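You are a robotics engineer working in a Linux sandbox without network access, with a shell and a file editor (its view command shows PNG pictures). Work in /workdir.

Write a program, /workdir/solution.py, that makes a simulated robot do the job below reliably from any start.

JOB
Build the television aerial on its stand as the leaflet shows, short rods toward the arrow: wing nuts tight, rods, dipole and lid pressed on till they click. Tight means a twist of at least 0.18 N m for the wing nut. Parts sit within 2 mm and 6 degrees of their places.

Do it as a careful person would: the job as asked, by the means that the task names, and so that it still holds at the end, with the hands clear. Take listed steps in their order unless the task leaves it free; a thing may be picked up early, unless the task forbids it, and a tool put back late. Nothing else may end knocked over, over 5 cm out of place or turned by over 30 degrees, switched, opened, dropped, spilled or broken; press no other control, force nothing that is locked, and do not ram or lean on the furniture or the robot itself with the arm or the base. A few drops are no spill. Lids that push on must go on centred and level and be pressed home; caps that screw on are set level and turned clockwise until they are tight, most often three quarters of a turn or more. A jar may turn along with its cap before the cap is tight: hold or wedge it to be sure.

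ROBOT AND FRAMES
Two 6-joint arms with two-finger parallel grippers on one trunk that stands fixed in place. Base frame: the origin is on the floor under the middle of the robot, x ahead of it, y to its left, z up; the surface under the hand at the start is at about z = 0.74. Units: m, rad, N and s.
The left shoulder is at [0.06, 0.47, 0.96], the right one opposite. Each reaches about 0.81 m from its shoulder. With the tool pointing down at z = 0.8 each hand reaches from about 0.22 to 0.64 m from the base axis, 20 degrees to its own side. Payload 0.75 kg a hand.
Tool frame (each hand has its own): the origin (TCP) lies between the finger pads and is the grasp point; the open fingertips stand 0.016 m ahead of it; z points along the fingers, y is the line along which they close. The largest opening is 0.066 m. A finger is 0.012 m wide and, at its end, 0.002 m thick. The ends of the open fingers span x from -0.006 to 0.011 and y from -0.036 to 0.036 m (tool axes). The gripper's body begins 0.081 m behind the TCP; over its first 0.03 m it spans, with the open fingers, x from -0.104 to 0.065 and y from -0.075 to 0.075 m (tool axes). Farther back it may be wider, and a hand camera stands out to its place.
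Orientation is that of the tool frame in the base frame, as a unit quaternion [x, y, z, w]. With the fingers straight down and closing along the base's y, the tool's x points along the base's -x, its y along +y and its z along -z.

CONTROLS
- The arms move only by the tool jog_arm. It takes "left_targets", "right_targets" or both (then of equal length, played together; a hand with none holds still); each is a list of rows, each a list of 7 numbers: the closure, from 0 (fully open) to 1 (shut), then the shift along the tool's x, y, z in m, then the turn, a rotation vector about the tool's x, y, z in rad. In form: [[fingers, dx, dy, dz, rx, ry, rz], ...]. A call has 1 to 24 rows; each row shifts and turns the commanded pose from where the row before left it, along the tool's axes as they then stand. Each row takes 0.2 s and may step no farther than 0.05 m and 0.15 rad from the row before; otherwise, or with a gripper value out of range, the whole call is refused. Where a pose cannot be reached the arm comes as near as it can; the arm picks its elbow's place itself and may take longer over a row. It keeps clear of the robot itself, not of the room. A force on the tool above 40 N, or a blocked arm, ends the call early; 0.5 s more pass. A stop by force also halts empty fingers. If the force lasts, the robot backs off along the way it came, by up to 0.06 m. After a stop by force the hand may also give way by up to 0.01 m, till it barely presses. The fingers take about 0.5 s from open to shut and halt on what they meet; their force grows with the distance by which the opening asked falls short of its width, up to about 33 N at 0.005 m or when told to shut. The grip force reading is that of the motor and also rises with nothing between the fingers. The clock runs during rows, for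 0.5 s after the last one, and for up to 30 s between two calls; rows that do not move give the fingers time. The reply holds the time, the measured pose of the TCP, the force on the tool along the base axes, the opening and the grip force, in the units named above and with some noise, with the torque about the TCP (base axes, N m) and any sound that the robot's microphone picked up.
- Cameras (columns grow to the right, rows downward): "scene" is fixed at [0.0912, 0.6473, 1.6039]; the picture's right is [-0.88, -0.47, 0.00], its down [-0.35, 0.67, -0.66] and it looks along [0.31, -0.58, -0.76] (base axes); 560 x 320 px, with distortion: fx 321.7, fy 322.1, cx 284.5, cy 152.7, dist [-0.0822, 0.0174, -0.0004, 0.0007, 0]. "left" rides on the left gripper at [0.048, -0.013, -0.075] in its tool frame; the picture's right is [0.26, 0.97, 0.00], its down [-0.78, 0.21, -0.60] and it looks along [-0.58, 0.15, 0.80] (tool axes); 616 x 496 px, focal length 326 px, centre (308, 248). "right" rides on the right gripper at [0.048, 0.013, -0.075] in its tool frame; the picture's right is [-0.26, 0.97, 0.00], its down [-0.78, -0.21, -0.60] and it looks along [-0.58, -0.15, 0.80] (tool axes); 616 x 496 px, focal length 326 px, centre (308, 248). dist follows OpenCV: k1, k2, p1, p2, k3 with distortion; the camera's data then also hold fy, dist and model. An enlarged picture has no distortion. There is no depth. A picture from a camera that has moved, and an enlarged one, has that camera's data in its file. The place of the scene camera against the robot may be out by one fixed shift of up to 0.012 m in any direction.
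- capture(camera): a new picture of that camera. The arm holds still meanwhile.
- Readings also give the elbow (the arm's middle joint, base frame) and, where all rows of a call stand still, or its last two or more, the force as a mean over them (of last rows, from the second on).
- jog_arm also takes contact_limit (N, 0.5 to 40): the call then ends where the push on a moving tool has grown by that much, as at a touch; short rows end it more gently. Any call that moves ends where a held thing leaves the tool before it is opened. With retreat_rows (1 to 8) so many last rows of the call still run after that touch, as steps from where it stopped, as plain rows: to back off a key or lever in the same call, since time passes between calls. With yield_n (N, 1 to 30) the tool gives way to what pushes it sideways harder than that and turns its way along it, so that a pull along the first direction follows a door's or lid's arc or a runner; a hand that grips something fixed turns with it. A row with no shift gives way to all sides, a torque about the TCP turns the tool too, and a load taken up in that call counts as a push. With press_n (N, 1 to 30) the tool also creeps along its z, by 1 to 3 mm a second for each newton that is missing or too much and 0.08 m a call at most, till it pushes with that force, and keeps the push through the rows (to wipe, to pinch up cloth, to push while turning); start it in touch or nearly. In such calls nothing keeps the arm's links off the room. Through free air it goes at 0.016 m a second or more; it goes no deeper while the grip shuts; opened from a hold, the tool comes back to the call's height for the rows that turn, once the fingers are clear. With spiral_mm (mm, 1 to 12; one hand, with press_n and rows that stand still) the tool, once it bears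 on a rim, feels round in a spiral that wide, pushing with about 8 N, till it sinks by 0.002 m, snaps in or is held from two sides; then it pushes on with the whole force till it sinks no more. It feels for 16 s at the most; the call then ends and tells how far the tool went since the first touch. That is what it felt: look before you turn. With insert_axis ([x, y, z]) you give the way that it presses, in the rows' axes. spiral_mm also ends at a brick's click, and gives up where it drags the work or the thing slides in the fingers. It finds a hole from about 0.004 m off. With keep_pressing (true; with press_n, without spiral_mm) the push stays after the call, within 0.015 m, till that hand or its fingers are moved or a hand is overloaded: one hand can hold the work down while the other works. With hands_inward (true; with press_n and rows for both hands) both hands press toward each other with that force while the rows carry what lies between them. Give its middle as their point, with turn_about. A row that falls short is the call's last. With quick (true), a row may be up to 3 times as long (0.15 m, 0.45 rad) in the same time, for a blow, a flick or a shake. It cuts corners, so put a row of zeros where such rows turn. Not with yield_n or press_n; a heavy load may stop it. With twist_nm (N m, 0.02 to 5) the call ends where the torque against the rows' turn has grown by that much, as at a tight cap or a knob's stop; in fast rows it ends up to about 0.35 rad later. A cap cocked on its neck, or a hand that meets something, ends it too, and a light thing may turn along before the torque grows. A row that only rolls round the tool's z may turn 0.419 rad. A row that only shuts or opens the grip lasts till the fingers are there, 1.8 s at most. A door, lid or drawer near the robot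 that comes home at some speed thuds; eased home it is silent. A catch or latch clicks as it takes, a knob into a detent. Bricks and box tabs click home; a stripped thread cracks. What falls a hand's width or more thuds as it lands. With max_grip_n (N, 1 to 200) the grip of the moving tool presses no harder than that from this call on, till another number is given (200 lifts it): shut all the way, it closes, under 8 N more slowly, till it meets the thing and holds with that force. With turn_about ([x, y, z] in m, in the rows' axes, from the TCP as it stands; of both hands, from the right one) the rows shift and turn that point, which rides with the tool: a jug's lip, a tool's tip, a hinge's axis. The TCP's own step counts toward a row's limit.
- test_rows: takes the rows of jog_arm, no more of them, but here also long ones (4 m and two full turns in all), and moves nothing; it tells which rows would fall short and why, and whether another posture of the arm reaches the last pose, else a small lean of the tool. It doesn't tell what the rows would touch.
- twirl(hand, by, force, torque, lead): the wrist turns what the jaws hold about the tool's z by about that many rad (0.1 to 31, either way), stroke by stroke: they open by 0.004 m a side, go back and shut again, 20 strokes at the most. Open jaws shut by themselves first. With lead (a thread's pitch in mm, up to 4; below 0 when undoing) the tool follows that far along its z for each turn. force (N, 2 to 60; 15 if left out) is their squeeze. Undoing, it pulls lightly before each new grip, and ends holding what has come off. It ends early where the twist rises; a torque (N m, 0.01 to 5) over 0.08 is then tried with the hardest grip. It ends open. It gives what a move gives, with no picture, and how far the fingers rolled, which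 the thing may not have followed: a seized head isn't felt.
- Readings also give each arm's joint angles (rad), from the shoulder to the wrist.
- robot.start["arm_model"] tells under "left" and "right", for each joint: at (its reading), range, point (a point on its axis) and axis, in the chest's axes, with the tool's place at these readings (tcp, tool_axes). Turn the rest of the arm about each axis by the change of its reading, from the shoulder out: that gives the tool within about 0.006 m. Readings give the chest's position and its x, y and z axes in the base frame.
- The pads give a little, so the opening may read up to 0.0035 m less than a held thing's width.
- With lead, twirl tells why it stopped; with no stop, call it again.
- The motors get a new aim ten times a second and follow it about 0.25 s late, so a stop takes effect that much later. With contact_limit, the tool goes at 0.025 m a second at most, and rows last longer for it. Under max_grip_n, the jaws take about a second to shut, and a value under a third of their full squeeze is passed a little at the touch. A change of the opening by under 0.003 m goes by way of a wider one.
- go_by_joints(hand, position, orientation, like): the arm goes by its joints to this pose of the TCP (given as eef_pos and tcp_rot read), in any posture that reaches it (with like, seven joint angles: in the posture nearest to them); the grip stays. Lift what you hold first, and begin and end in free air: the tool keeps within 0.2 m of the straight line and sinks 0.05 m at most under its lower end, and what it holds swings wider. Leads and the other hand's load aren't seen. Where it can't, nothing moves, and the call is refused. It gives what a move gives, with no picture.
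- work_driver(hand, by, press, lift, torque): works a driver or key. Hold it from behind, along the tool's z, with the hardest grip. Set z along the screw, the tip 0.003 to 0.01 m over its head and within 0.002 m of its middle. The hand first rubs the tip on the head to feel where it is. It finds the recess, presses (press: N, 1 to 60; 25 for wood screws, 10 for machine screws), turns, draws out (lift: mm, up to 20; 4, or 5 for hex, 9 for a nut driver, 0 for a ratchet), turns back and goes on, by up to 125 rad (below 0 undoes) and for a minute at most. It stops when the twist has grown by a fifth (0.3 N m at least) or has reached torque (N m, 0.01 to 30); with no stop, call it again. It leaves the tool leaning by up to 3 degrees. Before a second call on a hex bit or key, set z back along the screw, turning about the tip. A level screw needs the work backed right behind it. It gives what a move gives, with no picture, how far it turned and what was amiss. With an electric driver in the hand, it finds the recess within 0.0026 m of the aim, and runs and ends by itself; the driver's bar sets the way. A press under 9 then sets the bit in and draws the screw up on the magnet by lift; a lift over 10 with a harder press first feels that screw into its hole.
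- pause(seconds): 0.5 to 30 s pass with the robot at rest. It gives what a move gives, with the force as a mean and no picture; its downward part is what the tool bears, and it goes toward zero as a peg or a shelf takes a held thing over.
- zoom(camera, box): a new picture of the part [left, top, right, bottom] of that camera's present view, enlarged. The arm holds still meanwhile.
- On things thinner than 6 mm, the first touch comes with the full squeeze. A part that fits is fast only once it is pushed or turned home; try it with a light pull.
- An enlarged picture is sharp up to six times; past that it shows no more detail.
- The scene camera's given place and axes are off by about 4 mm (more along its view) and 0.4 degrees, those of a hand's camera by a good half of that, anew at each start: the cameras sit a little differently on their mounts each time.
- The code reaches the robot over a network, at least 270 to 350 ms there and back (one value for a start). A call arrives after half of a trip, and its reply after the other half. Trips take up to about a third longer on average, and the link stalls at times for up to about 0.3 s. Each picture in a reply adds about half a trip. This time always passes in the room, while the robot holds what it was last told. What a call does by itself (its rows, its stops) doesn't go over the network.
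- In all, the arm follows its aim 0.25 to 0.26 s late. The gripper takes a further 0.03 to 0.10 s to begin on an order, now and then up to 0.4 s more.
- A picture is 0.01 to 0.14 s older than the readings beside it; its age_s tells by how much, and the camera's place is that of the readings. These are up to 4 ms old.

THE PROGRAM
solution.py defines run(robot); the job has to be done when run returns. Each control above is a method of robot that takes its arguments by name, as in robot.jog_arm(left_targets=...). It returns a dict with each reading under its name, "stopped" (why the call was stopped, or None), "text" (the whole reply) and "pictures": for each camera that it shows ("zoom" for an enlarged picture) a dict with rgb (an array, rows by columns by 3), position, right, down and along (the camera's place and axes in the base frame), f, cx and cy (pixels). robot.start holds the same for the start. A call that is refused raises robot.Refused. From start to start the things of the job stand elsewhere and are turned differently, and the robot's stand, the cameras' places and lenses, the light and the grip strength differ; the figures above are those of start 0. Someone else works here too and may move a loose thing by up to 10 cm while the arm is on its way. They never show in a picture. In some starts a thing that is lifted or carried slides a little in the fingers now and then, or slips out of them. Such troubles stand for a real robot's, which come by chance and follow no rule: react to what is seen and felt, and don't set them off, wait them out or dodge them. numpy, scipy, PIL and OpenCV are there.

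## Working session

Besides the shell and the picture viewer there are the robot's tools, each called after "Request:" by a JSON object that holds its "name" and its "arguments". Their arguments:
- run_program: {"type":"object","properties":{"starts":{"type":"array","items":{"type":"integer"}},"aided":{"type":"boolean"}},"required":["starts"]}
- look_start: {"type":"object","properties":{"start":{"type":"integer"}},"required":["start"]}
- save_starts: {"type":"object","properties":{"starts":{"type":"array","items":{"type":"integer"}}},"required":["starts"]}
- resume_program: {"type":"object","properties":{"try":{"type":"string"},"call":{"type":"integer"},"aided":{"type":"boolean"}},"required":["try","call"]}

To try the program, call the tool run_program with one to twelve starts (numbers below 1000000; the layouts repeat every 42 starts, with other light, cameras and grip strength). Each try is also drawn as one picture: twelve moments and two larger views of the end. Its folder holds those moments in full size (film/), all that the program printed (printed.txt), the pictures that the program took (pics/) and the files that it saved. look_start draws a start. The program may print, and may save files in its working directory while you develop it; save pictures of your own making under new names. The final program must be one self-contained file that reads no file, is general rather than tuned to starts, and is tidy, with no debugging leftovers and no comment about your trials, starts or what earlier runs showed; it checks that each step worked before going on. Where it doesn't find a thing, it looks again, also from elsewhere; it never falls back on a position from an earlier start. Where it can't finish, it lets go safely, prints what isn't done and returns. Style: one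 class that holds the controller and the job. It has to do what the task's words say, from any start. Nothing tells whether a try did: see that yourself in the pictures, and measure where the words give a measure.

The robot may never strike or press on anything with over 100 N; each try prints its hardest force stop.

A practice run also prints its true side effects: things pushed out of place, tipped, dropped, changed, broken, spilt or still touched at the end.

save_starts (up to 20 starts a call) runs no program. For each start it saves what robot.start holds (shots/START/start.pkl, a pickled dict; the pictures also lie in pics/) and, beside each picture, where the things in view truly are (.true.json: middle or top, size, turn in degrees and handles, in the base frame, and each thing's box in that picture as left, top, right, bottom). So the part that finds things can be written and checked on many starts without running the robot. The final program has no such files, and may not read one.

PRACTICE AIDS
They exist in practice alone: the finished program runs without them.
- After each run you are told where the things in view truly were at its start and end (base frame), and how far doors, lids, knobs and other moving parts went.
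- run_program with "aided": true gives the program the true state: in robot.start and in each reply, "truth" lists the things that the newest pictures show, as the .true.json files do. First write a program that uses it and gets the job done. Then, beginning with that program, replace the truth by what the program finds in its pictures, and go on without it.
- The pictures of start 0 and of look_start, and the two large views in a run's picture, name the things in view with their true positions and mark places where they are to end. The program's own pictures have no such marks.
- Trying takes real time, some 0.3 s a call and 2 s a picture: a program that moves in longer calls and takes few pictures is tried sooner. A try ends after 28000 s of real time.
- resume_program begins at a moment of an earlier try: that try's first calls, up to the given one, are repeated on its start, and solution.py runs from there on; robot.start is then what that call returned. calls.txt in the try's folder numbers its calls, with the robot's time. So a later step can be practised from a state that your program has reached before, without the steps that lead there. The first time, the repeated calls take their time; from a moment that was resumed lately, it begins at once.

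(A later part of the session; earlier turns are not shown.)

View /workdir/tmp/a.png

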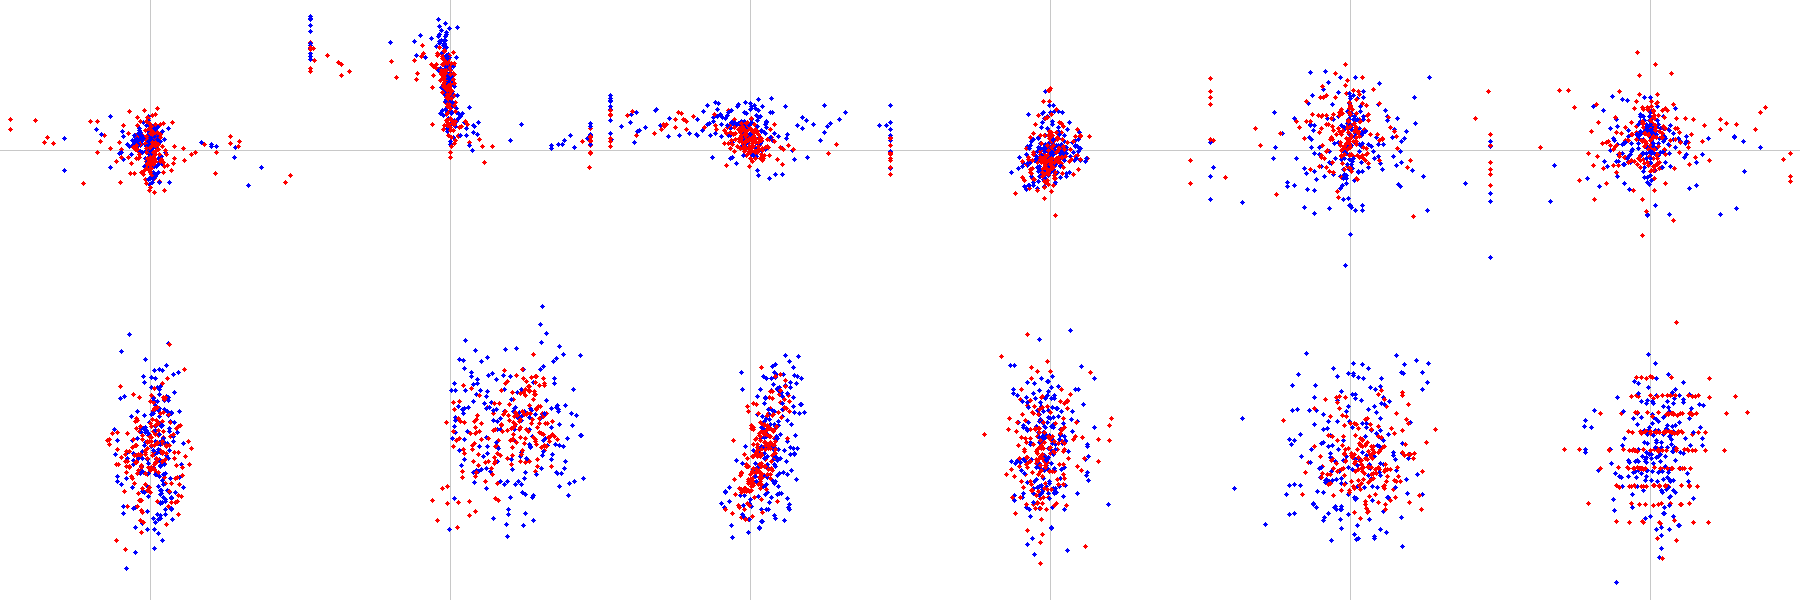

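```bash
cd /workdir; ls -la . dev runs; cat dev/kin.py; cat dev/ex.py
```

```text
.:
total 44
drwxr-xr-x  8 agent agent 4096 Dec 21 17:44 .
drwxr-xr-x 22 root  root  4096 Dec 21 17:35 ..
drwxr-xr-x  2 agent agent 4096 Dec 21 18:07 dev
drwxr-xr-x  2 agent agent 4096 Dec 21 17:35 pics
drwxr-xr-x 11 agent agent 4096 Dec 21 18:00 runs
drwxr-xr-x 22 agent agent 4096 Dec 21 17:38 shots
-rw-r--r--  1 agent agent 5016 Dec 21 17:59 solution.py
drwxr-xr-x  3 agent agent 4096 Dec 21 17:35 start0
-rw-r--r--  1 agent agent  584 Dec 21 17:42 stitch.py
drwxr-xr-x  2 agent agent 4096 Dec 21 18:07 tmp

dev:
total 108
drwxr-xr-x 2 agent agent  4096 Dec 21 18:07 .
drwxr-xr-x 8 agent agent  4096 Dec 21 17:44 ..
-rw-r--r-- 1 agent agent  1683 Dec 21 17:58 P.json
-rw-r--r-- 1 agent agent  1508 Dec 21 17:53 ex.py
-rw-r--r-- 1 agent agent  1444 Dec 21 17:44 exp1.py
-rw-r--r-- 1 agent agent  1568 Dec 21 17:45 exp2.py
-rw-r--r-- 1 agent agent  2256 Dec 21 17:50 exp3.py
-rw-r--r-- 1 agent agent  1241 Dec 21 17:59 exp4.py
-rw-r--r-- 1 agent agent  1364 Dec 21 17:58 k1.py
-rw-r--r-- 1 agent agent  1210 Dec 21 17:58 k2.py
-rw-r--r-- 1 agent agent   612 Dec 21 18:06 k3.py
-rw-r--r-- 1 agent agent  1342 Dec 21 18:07 k4.py
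-rw-r--r-- 1 agent agent  2267 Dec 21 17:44 kin.py
-rw-r--r-- 1 agent agent  1095 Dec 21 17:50 m1.py
-rw-r--r-- 1 agent agent  2060 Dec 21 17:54 m2.py
-rw-r--r-- 1 agent agent  1824 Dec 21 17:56 m3.py
-rw-r--r-- 1 agent agent  1062 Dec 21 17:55 m4.py
-rw-r--r-- 1 agent agent   684 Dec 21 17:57 m5.py
-rw-r--r-- 1 agent agent  4318 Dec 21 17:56 shapes.py
-rw-r--r-- 1 agent agent   534 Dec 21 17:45 sheet.py
-rw-r--r-- 1 agent agent  5811 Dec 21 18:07 tool.py
-rw-r--r-- 1 agent agent 13418 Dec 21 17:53 vis.py

runs:
total 44
drwxr-xr-x 11 agent agent 4096 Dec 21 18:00 .
drwxr-xr-x  8 agent agent 4096 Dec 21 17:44 ..
drwxr-xr-x  3 agent agent 4096 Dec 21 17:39 002_start1
drwxr-xr-x  4 agent agent 4096 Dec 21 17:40 003_start1
drwxr-xr-x  4 agent agent 4096 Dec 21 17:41 004_start1
drwxr-xr-x  4 agent agent 4096 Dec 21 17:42 005_start1
drwxr-xr-x  4 agent agent 4096 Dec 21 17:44 006_start1
drwxr-xr-x  4 agent agent 4096 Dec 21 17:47 007_start1
drwxr-xr-x  4 agent agent 4096 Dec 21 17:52 008_start1
drwxr-xr-x  4 agent agent 4096 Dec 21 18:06 009_start1
drwxr-xr-x  4 agent agent 4096 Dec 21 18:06 009_start2
import numpy as np, cv2, pickle, time, os
from scipy.spatial.transform import Rotation as Rot

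SIDE = {'left': 1.0, 'right': -1.0}
LO = np.array([-3.05, -1.81, 0.035, -3.05, -1.83, -3.05])
HI = np.array([3.05, 1.22, 3.10, 3.05, 2.19, 3.05])
def rx(a): c,s=np.cos(a),np.sin(a); return np.array([[1,0,0],[0,c,-s],[0,s,c]])
def ry(a): c,s=np.cos(a),np.sin(a); return np.array([[c,0,s],[0,1,0],[-s,0,c]])
def rz(a): c,s=np.cos(a),np.sin(a); return np.array([[c,-s,0],[s,c,0],[0,0,1]])
def frame(R=None,p=(0,0,0)):
    T=np.eye(4)
    if R is not None: T[:3,:3]=R
    T[:3,3]=p
    return T
def inv(T): return frame(T[:3,:3].T,-T[:3,:3].T@T[:3,3])
def unit(v): v=np.asarray(v,float); return v/np.linalg.norm(v)
def rotvec(R): return Rot.from_matrix(R).as_rotvec()
def expr(v): return Rot.from_rotvec(v).as_matrix()
def fk(hand,q):
    s=-SIDE[hand]
    R=rz(s*q[0])@ry(q[1]); p=np.array([0.06,0.47*SIDE[hand],0.96])+R@[0.0595,0,0.3]
    R=R@ry(q[2]); p=p+R@[0,0,0.3]
    R=R@rz(s*q[3])@ry(q[4])@rz(s*q[5])
    return frame(R,p+R@[0,0,0.1998])
def ik(hand,T):
    s=-SIDE[hand]
    w=T[:3,3]-0.1998*T[:3,2]-[0.06,0.47*SIDE[hand],0.96]
    a=np.arctan2(w[1],w[0]); r=np.hypot(w[0],w[1]); d=np.linalg.norm(w)
    L1=np.hypot(0.0595,0.3); b=np.arctan2(0.0595,0.3)
    c=(d*d-L1*L1-0.09)/(2*L1*0.3)
    if abs(c)>1: return None
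    e=np.arccos(c)
    q1=np.arctan2(r,w[2])-np.arctan2(0.3*np.sin(e),L1+0.3*np.cos(e))-b
    q2=e+b
    M=(rz(a)@ry(q1+q2)).T@T[:3,:3]
    q4=np.arccos(np.clip(M[2,2],-1,1)); q3=np.arctan2(M[1,2],M[0,2]); q5=np.arctan2(M[2,1],-M[2,0])
    q=np.array([s*a,q1,q2,s*q3,q4,s*q5])
    return q if np.all(q>=LO) and np.all(q<=HI) else None
DOWN=np.diag([-1.,1,-1])
def cam_nom(hand):
    s=SIDE[hand]
    r=unit([0.256*s,0.9667,0]); a=unit([-0.5768,0.1528*s,0.8024]); a=unit(a-r*(a@r))
    return frame(np.array([r,np.cross(a,r),a]).T,[0.0477,-0.0122*s,-0.0751])
def cam_of(p):
    R=np.array([p['right'],p['down'],p['along']],float).T
    u,_,v=np.linalg.svd(R)
    return frame(u@v,p['position'])
def pose_of(r,hand): return frame(Rot.from_quat(r[hand+'_tcp_rot']).as_matrix(),r[hand+'_eef_pos'])
def joints_of(r,hand): return np.delete(np.array(r[hand+'_joint angles']),2)
def tool_R(yaw,pitch=0.,roll=0.):
    return rz(yaw)@ry(-pitch)@rx(roll)@DOWN

class Ex:
    def __init__(s,robot): s.robot=robot; s.log=[]; s.r=robot.start
    def go(s,hand,T):
        q=ik(hand,T)
        if q is None: print('no ik',hand,T[:3,3].round(3)); return None
        try:
            s.r=s.robot.go_by_joints(hand=hand,position=T[:3,3].tolist(),orientation=Rot.from_matrix(T[:3,:3]).as_quat().tolist(),like=np.insert(q,2,0).tolist())
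            return s.r
        except s.robot.Refused as e:
            print('refused',e); return None
    def zoom_at(s,hand,name,target,half,P,zooms=None):
        c=inv(P)@np.append(target,1); u=308+326.1*c[0]/c[2]; v=248+326.1*c[1]/c[2]
        w=max(326.1*half/c[2],51.4); h=w*496/616
        u=np.clip(u,w,616-w); v=np.clip(v,h,496-h)
        r=s.robot.zoom(camera=hand,box=[int(u-w),int(v-h),int(u+w),int(v+h)]); s.log.append((name,hand,{**s.r,**r}))
        cv2.imwrite(name+'.png',r['pictures']['zoom']['rgb'][...,::-1])
    def look(s,hand,name,target,dist,yaw,pitch,half,full=True,ax=(0,-0.36,1),roll=0):
        C=cam_nom(hand); R=tool_R(yaw,pitch,roll)
        d=R@C[:3,:3]@unit(ax)
        T=frame(R,np.array(target)-dist*d-R@C[:3,3])
        if s.go(hand,T) is None: print(name); return
        P=pose_of(s.r,hand)@C
        if full:
            r=s.robot.capture(camera=hand); s.log.append((name+'_f',hand,{**s.r,**r}))
            cv2.imwrite(name+'_f.png',r['pictures'][hand]['rgb'][...,::-1])
        if half: s.zoom_at(hand,name,target,half,P)
        return P
    def save(s): pickle.dump(s.log,open('log.pkl','wb'))
```

```bash
cd /workdir/dev; cat vis.py; cat shapes.py; cat P.json; cat tool.py
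```

```text
# ---------------------------------------------------------------- shapes (drawn in mm, kept in m)
from types import SimpleNamespace as Rec
AXES = {'z': np.eye(3), 'y': np.eye(3)[:, [0, 2, 1]], 'x': np.eye(3)[:, [1, 2, 0]]}

def edge(a, b, n1, n2, r=0.0, w=1.0):
    return np.concatenate([np.multiply(a, 1e-3), np.multiply(b, 1e-3), n1, n2, [r * 1e-3, w]])

def prism(poly, lo, hi, axis='z', r=0.0, w=1.0):
    """A convex outline drawn out along an axis, with its edges rounded by r."""
    M, P = AXES[axis], np.array(poly, float)
    D = np.roll(P, -1, 0) - P
    N = np.c_[D[:, 1], -D[:, 0]] / np.linalg.norm(D, axis=1)[:, None]
    N *= np.sign(N[0] @ (P[0] - P.mean(0)))
    B = np.roll(N, 1, 0)
    Q = P - r * (N + B) / (1 + (N * B).sum(1))[:, None]
    at, ez, edges = (lambda p, z: M @ [p[0], p[1], z]), M[:, 2], []
    for i in range(len(P)):
        j, n = (i + 1) % len(P), at(N[i], 0)
        edges += [edge(at(Q[i], lo + r), at(Q[j], lo + r), n, -ez, r, w), edge(at(Q[i], hi - r), at(Q[j], hi - r), n, ez, r, w),
                  edge(at(Q[i], lo + r), at(Q[i], hi - r), n, at(B[i], 0), r, w)]
    planes = [np.append(at(n, 0), n @ p * 1e-3) for n, p in zip(N, P)] + [np.append(ez, hi * 1e-3), np.append(-ez, -lo * 1e-3)]
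    corners = np.array([at(p, z) for p in P for z in (lo, hi)]) * 1e-3
    return [Rec(edges=edges if w else [], planes=np.array(planes), corners=corners, slack=0.45e-3 * r + 1e-4)]

def box(x0, x1, y0, y1, z0, z1, r=0.0, w=1.0):
    return prism([(x0, y0), (x1, y0), (x1, y1), (x0, y1)], z0, z1, 'z', r, w)

def loft(low, high, w=1.0):
    """The solid between two level rectangles, each given as x0, x1, y0, y1, z."""
    A, B = [np.array([[x0, y0, z], [x1, y0, z], [x1, y1, z], [x0, y1, z]], float) for x0, x1, y0, y1, z in (low, high)]
    middle = (A.mean(0) + B.mean(0)) / 2
    outward = lambda n, p: unit(n) * np.sign(n @ (p - middle))
    N = [outward(np.cross(A[(i + 1) % 4] - A[i], B[i] - A[i]), A[i]) for i in range(4)]
    ez, edges = outward(np.array([0, 0, 1.0]), B[0]), []
    for i in range(4):
        j = (i + 1) % 4
        edges += [edge(A[i], A[j], N[i], -ez, 0, w), edge(B[i], B[j], N[i], ez, 0, w), edge(A[i], B[i], N[i], N[i - 1], 0, w)]
    planes = [np.append(n, n @ p * 1e-3) for n, p in zip(N + [ez, -ez], list(A) + [B[0], A[0]])]
    return [Rec(edges=edges if w else [], planes=np.array(planes), corners=np.vstack([A, B]) * 1e-3, slack=1e-4)]

def spokes(axis, n):
    u = unit(np.cross(axis, [0.8, 0.6, 0] if abs(axis[2]) > 0.5 else [0, 0, 1]))
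    a = np.arange(n + 1) * 2 * np.pi / n
    return np.outer(np.cos(a), u) + np.outer(np.sin(a), np.cross(axis, u))

def ring(centre, radius, axis=(0, 0, 1), w=1.0, rim=False):
    """A circle on a face, or (rim) the end of a cylinder."""
    axis = np.array(axis, float)
    S = spokes(axis, 16)
    edges = [edge(centre + 1.013 * radius * a, centre + 1.013 * radius * b, axis, unit(a + b) if rim else axis, 0, w) for a, b in zip(S, S[1:])]
    return [Rec(edges=edges, planes=None)]

def tube(a, b, radius, w=1.0, ends=(1, 1)):
    a, b = np.array(a, float), np.array(b, float)
    d, zero = unit(b - a), np.zeros(3)
    S = spokes(d, 8)[:8]
    planes = [np.append(s, (s @ a + radius) * 1e-3) for s in S] + [np.append(d, d @ b * 1e-3), np.append(-d, -d @ a * 1e-3)]
    out = [Rec(edges=[edge(a, b, zero, zero, radius, w), edge(b, a, zero, zero, radius, w)], planes=np.array(planes),
               corners=np.vstack([a + radius * S, b + radius * S]) * 1e-3, slack=0.1e-3 * radius + 1e-4)]
    for p, n, weight in ((a, -d, ends[0]), (b, d, ends[1])):
        if weight:
            out += ring(p, radius, n, w * weight, True)
    return out

def outline(points, normal=(0, 0, 1), w=1.0):
    return [Rec(edges=[edge(a, b, normal, normal, 0, w) for a, b in zip(points, points[1:] + points[:1])], planes=None)]

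def assemble(pieces):
    solids = [p for p in pieces if p.planes is not None]
    planes = np.zeros((len(solids), max([len(p.planes) for p in solids] + [1]), 4))
    planes[..., 3] = 1.0
    for row, p in zip(planes, solids):
        row[:len(p.planes)] = p.planes - [0, 0, 0, p.slack]
    return Rec(edges=np.array([e for p in pieces for e in p.edges]).reshape(-1, 14), planes=planes, solids=solids,
               corners=np.vstack([p.corners for p in solids]))

# ---------------------------------------------------------------- pictures
def move(T, p):
    return p @ T[:3, :3].T + T[:3, 3]

def nudge(T, x):
    """T after a shift x[:3] and a turn x[3:] in its own axes."""
    return T @ frame(expr(x[3:]), x[:3])

def offset(T, U):
    D = inv(T) @ U
    return np.r_[D[:3, 3], rotvec(D[:3, :3])]

def adjoint(T):
    """Carries a nudge of a frame over to the frame that lies at T in it."""
    R, p = T[:3, :3].T, T[:3, 3]
    return np.block([[R, -R @ np.cross(np.eye(3), p)], [np.zeros((3, 3)), R]])

def make_view(picture, T):
    return Rec(rgb=picture['rgb'], f=picture['f'], c=np.array([picture['cx'], picture['cy']]) - 0.5, T=T,
               size=np.array(picture['rgb'].shape[1::-1]), slopes={}, maps={}, blockers=[])

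def project(view, p):
    return view.c + view.f * p[..., :2] / np.maximum(p[..., 2:], 1e-3)

def slopes(view, blur):
    if blur not in view.slopes:
        img = cv2.GaussianBlur((view.rgb.astype(np.float32) / 255) ** 0.7 * 255, (0, 0), blur)
        view.slopes[blur] = [cv2.Sobel(img, cv2.CV_32F, *d, scale=(blur + 0.5) / 8) for d in ((1, 0), (0, 1))]
    return view.slopes[blur]

def hidden(eye, points, shape):
    """Which points the shape hides from the eye, all in the shape's frame."""
    n, d = shape.planes[..., :3], shape.planes[..., 3]
    room = (d - n @ eye)[..., None].astype(np.float32)
    rate = n.astype(np.float32) @ (points - eye).T.astype(np.float32)
    t = room / np.where(np.abs(rate) < 1e-9, 1e-9, rate)
    enter = np.where(rate < -1e-9, t, 0).max(1)
    leave = np.where(rate >= -1e-9, t, 1).min(1)
    return (enter < np.minimum(leave, 1)).any(0)

def edge_points(E, part, eye):
    """Points at the given parts of edges E as seen from the eye: place, direction, whether it faces the eye, whether it is on the outline."""
    p = E[:, :3] + part[:, None] * (E[:, 3:6] - E[:, :3])
    t = E[:, 3:6] - E[:, :3]
    t /= np.linalg.norm(t, axis=1)[:, None]
    v = eye - p
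    v /= np.linalg.norm(v, axis=1)[:, None]
    f1, f2, mid = (E[:, 6:9] * v).sum(1), (E[:, 9:12] * v).sum(1), E[:, 6:9] + E[:, 9:12]
    smooth = ~E[:, 6:9].any(1)
    rim = smooth | (f1 * f2 < 0)
    side = np.cross(t, v)
    side *= np.where((side * mid).sum(1) < 0, -1, 1)[:, None]
    out = np.where(rim[:, None], side, mid)
    out /= np.linalg.norm(out, axis=1)[:, None] + 1e-12
    return p + E[:, 12:13] * out, t, smooth | (np.maximum(f1, f2) > 0.06), rim

def samples(view, shape, T, count=400, border=3, blockers=()):
    """About count points on the edges of a shape at pose T that the view can show."""
    C = inv(view.T) @ T
    eye, E = inv(C)[:3, 3], shape.edges
    a, b = move(C, E[:, :3]), move(C, E[:, 3:6])
    grid = np.linspace(0, 1, 25)[:, None, None]
    along = a + grid * (b - a)
    uv = project(view, along)
    inside = (along[..., 2] > 0.02) & (np.abs(uv - view.size / 2) < view.size / 2 + 20).all(2)
    seen = (np.linalg.norm(np.diff(uv, axis=0), axis=2).clip(0, 200) * (inside[1:] | inside[:-1])).T
    run = np.cumsum((seen * np.maximum(E[:, 13:], 1)).ravel())
    marks = np.arange(0.5, run[-1], max(run[-1] / (2.2 * count), 1.5))
    k = np.searchsorted(run, marks)
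    before = np.r_[0, run][k]
    index, part = k // 24, (k % 24 + (marks - before) / (run[k] - before)) / 24
    p, t, keep, rim = edge_points(E[index], part, eye)
    q = move(C, p)
    keep &= (q[:, 2] > 0.02) & (np.abs(project(view, q) - view.size / 2) < view.size / 2 - border).all(1)
    keep[keep] = ~hidden(eye, p[keep], shape)
    for other, U in list(blockers) + view.blockers:
        D = inv(U) @ T
        keep[keep] = ~hidden(move(D, eye), move(D, p[keep]), other)
    weight = np.minimum(E[index, 13], 1) * np.where(rim | (E[index, 6:9] == E[index, 9:12]).all(1), 1.0, np.where(E[index, 12] > 0, 0.25, 0.6))
    return Rec(p=p[keep], t=t[keep], w=weight[keep], index=index[keep], part=part[keep])

def image_edges(view, T, s):
    """Pixel places, normals and their change with a nudge of T."""
    C = inv(view.T) @ T
    q, t = move(C, s.p), s.t @ C[:3, :3].T
    d = t[:, :2] - q[:, :2] * (t[:, 2:] / q[:, 2:])
    n = np.c_[-d[:, 1], d[:, 0]] / (np.linalg.norm(d, axis=1)[:, None] + 1e-12)
    g = (np.c_[n, -(n * q[:, :2]).sum(1) / q[:, 2]] * (view.f / q[:, 2:])) @ C[:3, :3]
    return project(view, q), n, np.c_[g, np.cross(s.p, g)]

def crossings(view, uv, n, reach, blur):
    """The strongest picture edges across each point: distance along the normal, and strength from 0 to 1."""
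    step = max(0.7 * blur, 0.6)
    k = np.arange(-np.ceil(reach / step) - 1, np.ceil(reach / step) + 2) * step
    x, y = [(uv[:, i:i + 1] + n[:, i:i + 1] * k).astype(np.float32) for i in (0, 1)]
    gx, gy = [cv2.remap(g, x, y, cv2.INTER_LINEAR, borderValue=0) for g in slopes(view, blur)]
    nx, ny = n[:, 0, None, None], n[:, 1, None, None]
    across, along = np.linalg.norm(gx * nx + gy * ny, axis=2), np.linalg.norm(gy * nx - gx * ny, axis=2)
    left, mid, right = across[:, :-2], across[:, 1:-1], across[:, 2:]
    clean = np.maximum(mid - 1.5 * along[:, 1:-1] - 1.5, 0) * ((mid >= left) & (mid > right))
    place = k[1:-1] + step * 0.5 * (left - right) / np.minimum(left - 2 * mid + right, -1e-6)
    top = np.argsort(-clean, axis=1)[:, :4]
    clean = np.take_along_axis(clean, top, 1)
    return np.take_along_axis(place, top, 1).clip(-2 * reach, 2 * reach), clean / (clean + 7.0)

def fit(views, shape, T, spread, reach=8.0, prior=None, blockers=(), count=400):
    """Refine the pose T of a shape on the edges in the views. spread: how far (6 numbers, own axes) it may lie from the prior."""
    prior = T if prior is None else prior
    info = np.diag(1 / np.square(spread)) if np.ndim(spread) == 1 else np.linalg.inv(spread)
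    widths = [w for w in (reach, reach / 2.2, reach / 5) if w > 3.5] + [3.0]
    result = Rec(T=T, score=0.0, H=np.zeros((6, 6)), n=0)
    for width in widths:
        blur = 0.8 if width < 6 else 1.5 if width < 16 else 3.0
        J, D, S, W, floor = [], [], [], [], []
        for view in views:
            s = samples(view, shape, T, count, blockers=blockers)
            if len(s.p) > 5:
                uv, n, jac = image_edges(view, T, s)
                d, strength = crossings(view, uv, n, width + 1, blur)
                J.append(jac), D.append(d), S.append(strength), W.append(s.w * min(1.0, 60 / s.w.sum()))
                floor.append(np.hypot(0.5, 1.2e-4 * np.linalg.norm(jac[:, :3], axis=1)))
        if not J:
            return result
        J, D, S, W, floor = map(np.concatenate, (J, D, S, W, floor))
        x, away = np.zeros(6), offset(prior, T)
        for sigma in np.geomspace(width / 2, width / 5, 7):
            sigma = np.maximum(sigma, floor)
            like = S * np.exp(-0.5 * ((D - (J @ x)[:, None]) / sigma[:, None]) ** 2)
            share = like / (like.sum(1, keepdims=True) + 0.15) * (W / sigma ** 2)[:, None]
            H = J.T @ (share.sum(1)[:, None] * J)
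            x = np.linalg.solve(H + info, J.T @ (share * D).sum(1) - info @ away)
        T = nudge(T, x)
        result = Rec(T=T, score=float(like.max(1) @ W / W.sum()), H=H, n=len(W))
    return result

def direction_maps(view, shrink):
    """Edge strength in eight directions on a coarser grid."""
    if shrink not in view.maps:
        gx, gy = slopes(view, 0.8 if shrink < 3 else 1.5)
        xx, xy, yy = (gx * gx).sum(2), (gx * gy).sum(2), (gy * gy).sum(2)
        size = np.maximum(np.sqrt(np.hypot(xx - yy, 2 * xy)) - 2.0, 0)
        size /= size + 8.0
        angle, maps = 0.5 * np.arctan2(2 * xy, xx - yy), []
        for k in range(8):
            m = size * np.maximum(np.cos(2 * (angle - k * np.pi / 8)), 0) ** 3
            m = cv2.dilate(m.astype(np.float32), np.ones((shrink, shrink), np.uint8))
            m = cv2.resize(m, None, fx=1 / shrink, fy=1 / shrink, interpolation=cv2.INTER_AREA)
            maps.append(m - 0.6 * cv2.blur(m, (9, 9)))
        view.maps[shrink] = np.array(maps)
    return view.maps[shrink]

def slide(view, shape, T, reach, shrink, blockers=(), count=120):
    """How well the shape's edges match at each shift in the picture up to reach pixels: (score map, pixels per cell)."""
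    s, r = samples(view, shape, T, count, blockers=blockers), int(np.ceil(reach / shrink))
    total = np.zeros((2 * r + 1, 2 * r + 1), np.float32)
    if len(s.p) < 6:
        return total
    maps = direction_maps(view, shrink)
    uv, n, _ = image_edges(view, T, s)
    cell = np.rint((uv + 0.5) / shrink - 0.5).astype(int)
    turn = np.rint(np.arctan2(n[:, 1], n[:, 0]) * 8 / np.pi).astype(int) % 8
    for (x, y), k, w in zip(cell, turn, s.w):
        patch = maps[k, max(y - r, 0):y + r + 1, max(x - r, 0):x + r + 1]
        top, left = max(r - y, 0), max(r - x, 0)
        total[top:top + patch.shape[0], left:left + patch.shape[1]] += w * patch
    return total / s.w.sum()

def peaks(score, count, apart=2):
    top = (score >= cv2.dilate(score, np.ones((2 * apart + 1,) * 2, np.uint8))) & (score > 0)
    y, x = np.nonzero(top)
    order = np.argsort(-score[y, x])[:count]
    return [(float(score[y[i], x[i]]), np.array([x[i], y[i]])) for i in order]

P = dict(
 s_t=6,s_r=2,s_post=11,s_px=0,s_top=83,s_sl=42,s_sw=14,s_st=6,s_sr=1.2,s_stud=25,s_studr=2.9,s_a0=95,s_a1=128,s_a2=158,s_aw=7,s_ah=19,
 b_stud=-277.5,b_cap=2,b_r=0.3,b_hr=2.3,b_HR=3.4,
 b_h0=-140,b_h1=-80,b_h2=-40,b_h3=10,b_h4=60,b_h5=110,b_h6=165,b_h7=220,b_h8=275,
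 c_t=3,c_leg=2.8,c_h=25,c_hr=3.8,c_r=0.4,
 n_r=7.3,n_h=9,n_t=1.6,n_hole=3.6,n_x0=6,n_z0=2,n_x1=14,n_z1=6,n_z2=14,n_x3=15,n_x4=10,n_z5=9,
 r_r=5,r_z=16,r_bx=7,r_by=11,r_b0=9,r_br=1,r_lo=10.8,r_li=7.8,r_lt=9.6,r_lc=3,r_cap=3,r_peg=2,r_pz=3,
 l_r=2,
 k_t=1.6,k_x=7,k_y=9,k_r=1,k_py=14,k_pr=3.2,
 d_x=22,d_y=27,d_z0=12,d_z1=22,d_r=2,d_rx=19,d_ry=24,d_ix=15,d_iy=20,d_fl=22,d_tx=15,d_tz=17,d_tr=3.5,d_lx=18,d_lo=11,d_li=8,d_lt=9.6,d_end=110,
 f_x0=-5,f_x1=5,f_t=2,f_z=16,f_X0=-21,f_X1=17,f_T=22,f_Z=-30,f_i=0,f_I=2,
 m_l=440,m_w=190,
 a_x0=-55.5,a_x1=-27,a_z1=13,a_zb=9,a_hx=-41,a_hr=3.5,a_w=7.5,a_zs=13,a_f0=16,a_f1=34,a_zf=13,a_li=8,
 a_s0=-13,a_s1=15,a_s2=43,a_t0=28,a_t1=60,a_t2=93,a_bl=12,a_bh=12,a_pt=4,a_pw=7,a_sr=2.3,
)
def shapes(P=P):
    g=Rec(**P); S={}
    S['stand']=(box(-170,170,-42.5,42.5,0,g.s_t,g.s_r)+tube((g.s_px,0,g.s_t),(g.s_px,0,g.s_top-g.s_st),g.s_post,ends=(0.5,0))
        +box(g.s_px-g.s_sl,g.s_px+g.s_sl,-g.s_sw,g.s_sw,g.s_top-g.s_st,g.s_top,g.s_sr)
        +[p for s in (-1,1) for p in tube((g.s_px+s*g.s_stud,0,g.s_top),(g.s_px+s*g.s_stud,0,111),g.s_studr,ends=(0.5,0))+ring((g.s_px+s*g.s_stud,0,112),2.0,rim=True)]
        +outline([(x,y,g.s_t+0.1) for x,y in [(g.s_a0,-g.s_aw),(g.s_a1,-g.s_aw),(g.s_a1,-g.s_ah),(g.s_a2,0),(g.s_a1,g.s_ah),(g.s_a1,g.s_aw),(g.s_a0,g.s_aw)]]))
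    S['boom']=(box(-292.5,292.5,-7.5,7.5,0,15,g.b_r)+tube((g.b_stud,0,15),(g.b_stud,0,27),2.9,ends=(0.5,0))+ring((g.b_stud,0,28),2.0,rim=True)
        +[p for i in range(9) for p in ring((P[f'b_h{i}'],0,15),g.b_HR if i in (2,3) else g.b_hr,w=3)])
    S['clamp']=(box(-38,38,-11,11,12-g.c_t,12,g.c_r)+box(-38,38,-11,-11+g.c_leg,0,12-g.c_t)+box(-38,38,11-g.c_leg,11,0,12-g.c_t)+ring((g.c_h,0,12),g.c_hr)+ring((-g.c_h,0,12),g.c_hr))
    S['nut']=tube((0,0,0),(0,0,g.n_h),g.n_r)+ring((0,0,g.n_h),g.n_hole)+ring((0,0,0),g.n_hole,(0,0,-1))+[p for s in (-1,1) for p in prism([(s*x,z) for x,z in [(g.n_x0,g.n_z0),(g.n_x1,g.n_z1),(16,g.n_z2),(g.n_x3,19),(g.n_x4,19),(g.n_x0,g.n_z5)]],-g.n_t,g.n_t,'y')]
    def legs(x,lo,li,lt,lc,top): return [p for s in (-1,1) for p in prism([(s*lo,0),(s*lt,0),(s*li,lc),(s*li,top),(s*lo,top)],-x,x,'x',w=0.6)]
    for name,L in (('reflector',139),('red',84),('yellow',74),('green',64)):
        S[name]=(box(-g.r_bx,g.r_bx,-g.r_by,g.r_by,g.r_b0,23,g.r_br,w=2)+legs(g.r_bx,g.r_lo,g.r_li,g.r_lt,g.r_lc,g.r_b0)
          +tube((0,g.r_by,g.r_z),(0,L,g.r_z),g.r_r)+tube((0,-g.r_by,g.r_z),(0,-L,g.r_z),g.r_r))
    S['lid']=box(-22,22,-27,27,0,24,g.l_r)
    S['balun']=box(-14,14,-19,19,0,g.k_t)+box(-g.k_x,g.k_x,-g.k_y,g.k_y,g.k_t-g.k_r,20,g.k_r)+ring((0,g.k_py,g.k_t+.2),g.k_pr)+ring((0,-g.k_py,g.k_t+.2),g.k_pr)
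    loop=[]
    for s in (-1,1):
        pts=[(g.d_tx,s*g.d_y,g.d_tz)]+[(g.d_tx*np.cos(a),s*(g.d_end+g.d_tx*np.sin(a)),g.d_tz) for a in np.linspace(0,np.pi,5)]+[(-g.d_tx,s*g.d_y,g.d_tz)]
        for a,b in zip(pts,pts[1:]): loop+=tube(a,b,g.d_tr,ends=(0,0))
    S['dipole']=(box(-g.d_x,g.d_x,-g.d_y,g.d_y,g.d_z0,g.d_z1,g.d_r)+box(-g.d_rx,g.d_rx,-g.d_ry,g.d_ry,g.d_z1,28)
        +outline([(g.d_ix,g.d_iy,28),(-g.d_ix,g.d_iy,28),(-g.d_ix,-g.d_iy,28),(g.d_ix,-g.d_iy,28)])+legs(g.d_lx,g.d_lo,g.d_li,g.d_lt,g.r_lc,g.d_z0)+loop)
    b=box(g.a_x0,g.a_x1,-11,11,g.a_zb,g.a_z1)+box(g.a_f0,g.a_f1,-11,11,g.a_zb,g.a_zf)+box(g.a_x1,g.a_f0,-g.a_w,g.a_w,g.a_zb,g.a_zs)+ring((g.a_hx,0,g.a_z1),g.a_hr,w=2)
    for x0,x1 in ((g.a_x0,g.a_x1),(g.a_f0,g.a_f1)): b+=box(x0,x1,-11,-g.a_li,0,g.a_zb)+box(x0,x1,g.a_li,11,0,g.a_zb)
    for i,(x,t) in enumerate(((g.a_s0,g.a_t0),(g.a_s1,g.a_t1),(g.a_s2,g.a_t2))):
        b+=box(x-g.a_bl,x+g.a_bl,-g.a_w,g.a_w,g.a_zs if i==0 else t-g.a_bh,t)+ring((x,0,t),g.a_sr,w=2)
        if i: b+=box(x-g.a_bl,x-g.a_bl+g.a_pt,-g.a_pw,g.a_pw,g.a_zs,t-g.a_bh)
    S['bracket']=b
    for s in (1,-1):
        S[f'finger{s}']=loft((g.f_x0,g.f_x1,s*g.f_i,s*g.f_t,g.f_z),(g.f_X0,g.f_X1,s*g.f_I,s*g.f_T,g.f_Z))+loft((g.f_X0,g.f_X1,s*g.f_I,s*g.f_T,g.f_Z),(-27,29,s*3,s*25,-42),w=0)+loft((-27,29,s*3,s*25,-42),(-33,29,s*4,s*25,-62),w=0)
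    S['mat']=box(-g.m_w,g.m_w,-g.m_l,g.m_l,-1,0)
    return S
{"f_x0": -1.52, "f_z": 15.73, "f_i": 0.2, "f_I": 4.52, "f_x1": 8.56, "f_t": 1.73, "f_X0": -17.43, "f_X1": 17.61, "f_T": 22.21, "s_t": 8.53, "s_r": 2.08, "s_post": 12.36, "s_px": -10.14, "s_top": 85.82, "s_sl": 40.1, "s_sw": 13.28, "s_st": 5.97, "s_sr": 1.84, "s_stud": 24.97, "s_studr": 2.74, "s_a0": 89.59, "s_a1": 124.61, "s_a2": 155.04, "s_aw": 9.21, "s_ah": 22.43, "c_t": 3, "c_leg": 3.14, "c_h": 25.02, "c_hr": 3.53, "c_r": -0.16, "n_r": 7.26, "n_h": 9.02, "n_t": 1.52, "n_hole": 3.3, "n_x0": 5.31, "n_z0": -1.07, "n_x1": 12.25, "n_z1": 4.48, "n_z2": 12.23, "n_x3": 14.52, "n_x4": 9.35, "n_z5": 9.49, "r_r": 4.85, "r_z": 15.94, "r_bx": 7.01, "r_by": 11.1, "r_b0": 9.16, "r_br": 1.33, "r_lo": 11.13, "r_li": 7.89, "r_lt": 9.77, "r_lc": 1.51, "r_cap": 3.0, "r_peg": 2.0, "r_pz": 3.0, "l_r": 0.96, "k_t": 1.29, "k_x": 7.98, "k_y": 10.64, "k_r": 3.49, "k_py": 14.18, "k_pr": 3.01, "d_x": 22.28, "d_y": 27.03, "d_z0": 14.78, "d_z1": 21.93, "d_r": 2.69, "d_rx": 18.51, "d_ry": 23.54, "d_ix": 14.5, "d_iy": 19.52, "d_fl": 22.0, "d_tx": 16.45, "d_tz": 17.25, "d_tr": 2.85, "d_lx": 19.92, "d_lo": 11.26, "d_li": 7.83, "d_lt": 9.36, "d_end": 107.32, "b_stud": -277.71, "a_x0": -55.49, "a_x1": -24.64, "a_z1": 13.11, "a_zb": 9.54, "a_hx": -44.51, "a_zs": 12.96, "a_f0": 25.41, "a_f1": 43.28, "a_zf": 12.78, "a_s0": -4.56, "a_s1": 19.4, "a_s2": 43.26, "a_t0": 25.09, "a_t1": 59.02, "a_t2": 92.95, "a_bl": 11.91, "a_bh": 11.97, "a_pt": 4.9, "b_h0": -137.85, "b_h1": -81.1, "b_h2": -38.1, "b_h3": 11.94, "b_h4": 57.1, "b_h5": 112.18, "b_h6": 167.12, "b_h7": 222.26, "b_h8": 277.38, "b_r": -0.05, "b_hr": 2.37, "b_HR": 3.35, "a_hr": 3.51, "a_w": 7.41, "a_li": 8.13, "a_pw": 7.02, "a_sr": 2.44}import sys,json,glob
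for f in ('kin','vis','shapes'): exec(open(f'/workdir/dev/{f}.py').read())
np.set_printoptions(precision=3,suppress=True,linewidth=200)
def draw(view,items,scale=1,col=(0,255,255),count=900):
    im=cv2.resize(view.rgb[...,::-1].copy(),None,fx=scale,fy=scale,interpolation=cv2.INTER_CUBIC)
    im=((im/255.)**0.7*255).astype(np.uint8)
    for sh,T in items:
        s=samples(view,sh,T,count)
        if len(s.p):
            for u in image_edges(view,T,s)[0]:
                x,y=np.rint((u+.5)*scale-.5).astype(int); im[y:y+1,x:x+1]=col
                if scale>=1: im[y:y+2,x:x+1]=col
    return im
def sheet(ims,n,name='/workdir/tmp/a.png',sc=1):
    ims=[cv2.resize(i,None,fx=sc,fy=sc,interpolation=cv2.INTER_AREA) if sc!=1 else i for i in ims]
    while len(ims)%n: ims.append(ims[0]*0)
    cv2.imwrite(name,np.vstack([np.hstack(ims[i:i+n]) for i in range(0,len(ims),n)]))
def coarse(view,sh,T,reach,shrink,spread,ctr=None,rolls=(0,),n=3,fr=None):
    best=None
    for roll in rolls:
        T1=view.T@frame(rz(roll))@inv(view.T)@T
        sc=slide(view,sh,T1,reach,shrink)
        for s,xy in peaks(sc,n):
            d=(xy-len(sc)//2)*shrink/view.f
            D=view.T@frame(expr([-d[1],d[0],0]))@inv(view.T)
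            r=fit([view],sh,D@T1,spread,reach=fr or 2.5*shrink)
            if best is None or r.score>best.score: best=r
    return best
PF='/workdir/dev/P.json'
if os.path.exists(PF): P.update(json.load(open(PF)))
def saveP(keys):
    d=json.load(open(PF)) if os.path.exists(PF) else {}
    d.update({k:round(float(P[k]),2) for k in keys}); json.dump(d,open(PF,'w'))
def build(): return {k:assemble(v) for k,v in shapes(P).items()}
def chain(V,c):
    T=np.eye(4)
    for e in c: T=T@(V[e] if isinstance(e,str) else e)
    return T
def bundle(V,prior,obs,keys,widths,psd=2.0,count=300,verbose=True):
    """V: var->T; prior: var->(T0,spread); obs: (view,camchain,shape,objchain,blockers[(shape,chain)])"""
    names=list(prior); idx={n:6*i for i,n in enumerate(names)}; n0=6*len(names); N=n0+len(keys)
    P0=np.array([P[k] for k in keys])
    for width in widths:
        S=build(); dS=[]
        for k in keys:
            Q=dict(P); Q[k]+=0.05; sh=shapes(Q)
            dS.append({n:np.array([e for p in v for e in p.edges]).reshape(-1,14) for n,v in sh.items()})
        rows=[]
        for oi,(view,cc,sn,oc,bl) in enumerate(obs):
            view.T=chain(V,cc); T=chain(V,oc)
            s=samples(view,S[sn],T,count,blockers=[(S[b],chain(V,c)) for b,c in bl])
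            if len(s.p)<6: continue
            uv,n,jac=image_edges(view,T,s)
            ppm=np.median(np.linalg.norm(jac[:,:3],axis=1))*1e-3
            wd=max(3.,width*ppm); blur=0.8 if wd<6 else 1.5 if wd<16 else 3.0
            d,st=crossings(view,uv,n,wd+1,blur)
            J=np.zeros((len(uv),N))
            for c,sg in ((oc,1),(cc,-1)):
                for i,e in enumerate(c):
                    if isinstance(e,str) and e in idx: J[:,idx[e]:idx[e]+6]+=sg*jac@adjoint(inv(chain(V,c[:i+1]))@T)
            eye=(inv(T)@view.T)[:3,3]
            for i,k in enumerate(keys):
                E=dS[i][sn]
                if np.abs(E-S[sn].edges).max()>0:
                    dp=(edge_points(E[s.index],s.part,eye)[0]-s.p)/0.05
                    dp[np.linalg.norm(dp,axis=1)>5e-3]=0
                    J[:,n0+i]=(dp*jac[:,:3]).sum(1)
            cols=np.nonzero(np.abs(J).sum(0))[0]
            rows.append((cols,J[:,cols],d,st,s.w*min(1,60/s.w.sum()),wd,np.hypot(.5,.12*ppm),oi))
        x=np.zeros(N); info=np.r_[np.concatenate([1/np.square(prior[n][1]) for n in names]),np.full(len(keys),1/psd**2)]
        away=np.r_[np.concatenate([offset(prior[n][0],V[n]) for n in names]),np.array([P[k] for k in keys])-P0]
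        for fac in np.geomspace(.5,.2,7):
            H=np.diag(info); b=-info*away; sc={}
            for cols,J,D,st,W,wd,fl,oi in rows:
                sg=max(wd*fac,fl)
                like=st*np.exp(-.5*((D-(J@x[cols])[:,None])/sg)**2)
                share=like/(like.sum(1,keepdims=True)+.15)*(W/sg**2)[:,None]
                H[np.ix_(cols,cols)]+=J.T@(share.sum(1)[:,None]*J); b[cols]+=J.T@(share*D).sum(1)
                sc[oi]=like.max(1)@W/W.sum()
            x=np.linalg.solve(H,b)
        for n in names: V[n]=nudge(V[n],x[idx[n]:idx[n]+6])
        for i,k in enumerate(keys): P[k]+=x[n0+i]
        if verbose: print('width',width,'score',np.mean(list(sc.values())).round(3))
    sd=np.sqrt(np.diag(np.linalg.inv(H)))
    if verbose: print(' '.join(f'{k}={P[k]:.2f}'+(f'(±{sd[n0+i]:.1f})' if sd[n0+i]>.15 else '') for i,k in enumerate(keys)))
    return sc,{n:sd[idx[n]:idx[n]+6] for n in names}
def mount(pic,hand,w=.066):
    v=make_view(pic,np.eye(4)); h=w*500
    both=assemble(sum([loft((P['f_x0'],P['f_x1'],s*(h+P['f_i']),s*(h+P['f_t']),P['f_z']),(P['f_X0'],P['f_X1'],s*(h+P['f_I']),s*(h+P['f_T']),P['f_Z'])) for s in (1,-1)],[]))
    C=cam_nom(hand); A=adjoint(inv(C)); cov=A@np.diag(np.square([.0015,.0015,.003,.003,.003,.003]))@A.T
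    r=fit([v],both,inv(C),cov,reach=20); r=fit([v],both,r.T,cov,reach=5,prior=inv(C)); return inv(r.T)
def links(hand,q):
    s=-SIDE[hand]; T=frame(None,[.06,.47*SIDE[hand],.96]); out=[]
    for i,(p,f,sg) in enumerate((((0,0,0),rz,s),((0,0,0),ry,1),((.0595,0,.3),ry,1),((0,0,.2),rz,s),((0,0,.1),ry,1),((0,0,.1048),rz,s))):
        T=T@frame(f(sg*q[i]),p); out.append((T,T[:3,2]*s if f is rz else T[:3,1]))
    return out
def grav(hand,q):
    L=links(hand,q); m=[0,.8,.35,.4,.1,.6]; c=[(0,0,0),(.02,0,.2),(0,0,.1),(0,0,.05),(0,0,.05),(0,0,.02)]
    return np.array([sum(np.cross(move(L[k][0],np.array(c[k],float))-L[i][0][:3,3],[0,0,-9.8*m[k]])@L[i][1] for k in range(i,6)) for i in range(6)])
def jac(hand,q):
    L=links(hand,q); p=fk(hand,q)[:3,3]
    return np.array([np.r_[np.cross(a,p-T[:3,3]),a] for T,a in L]).T
```

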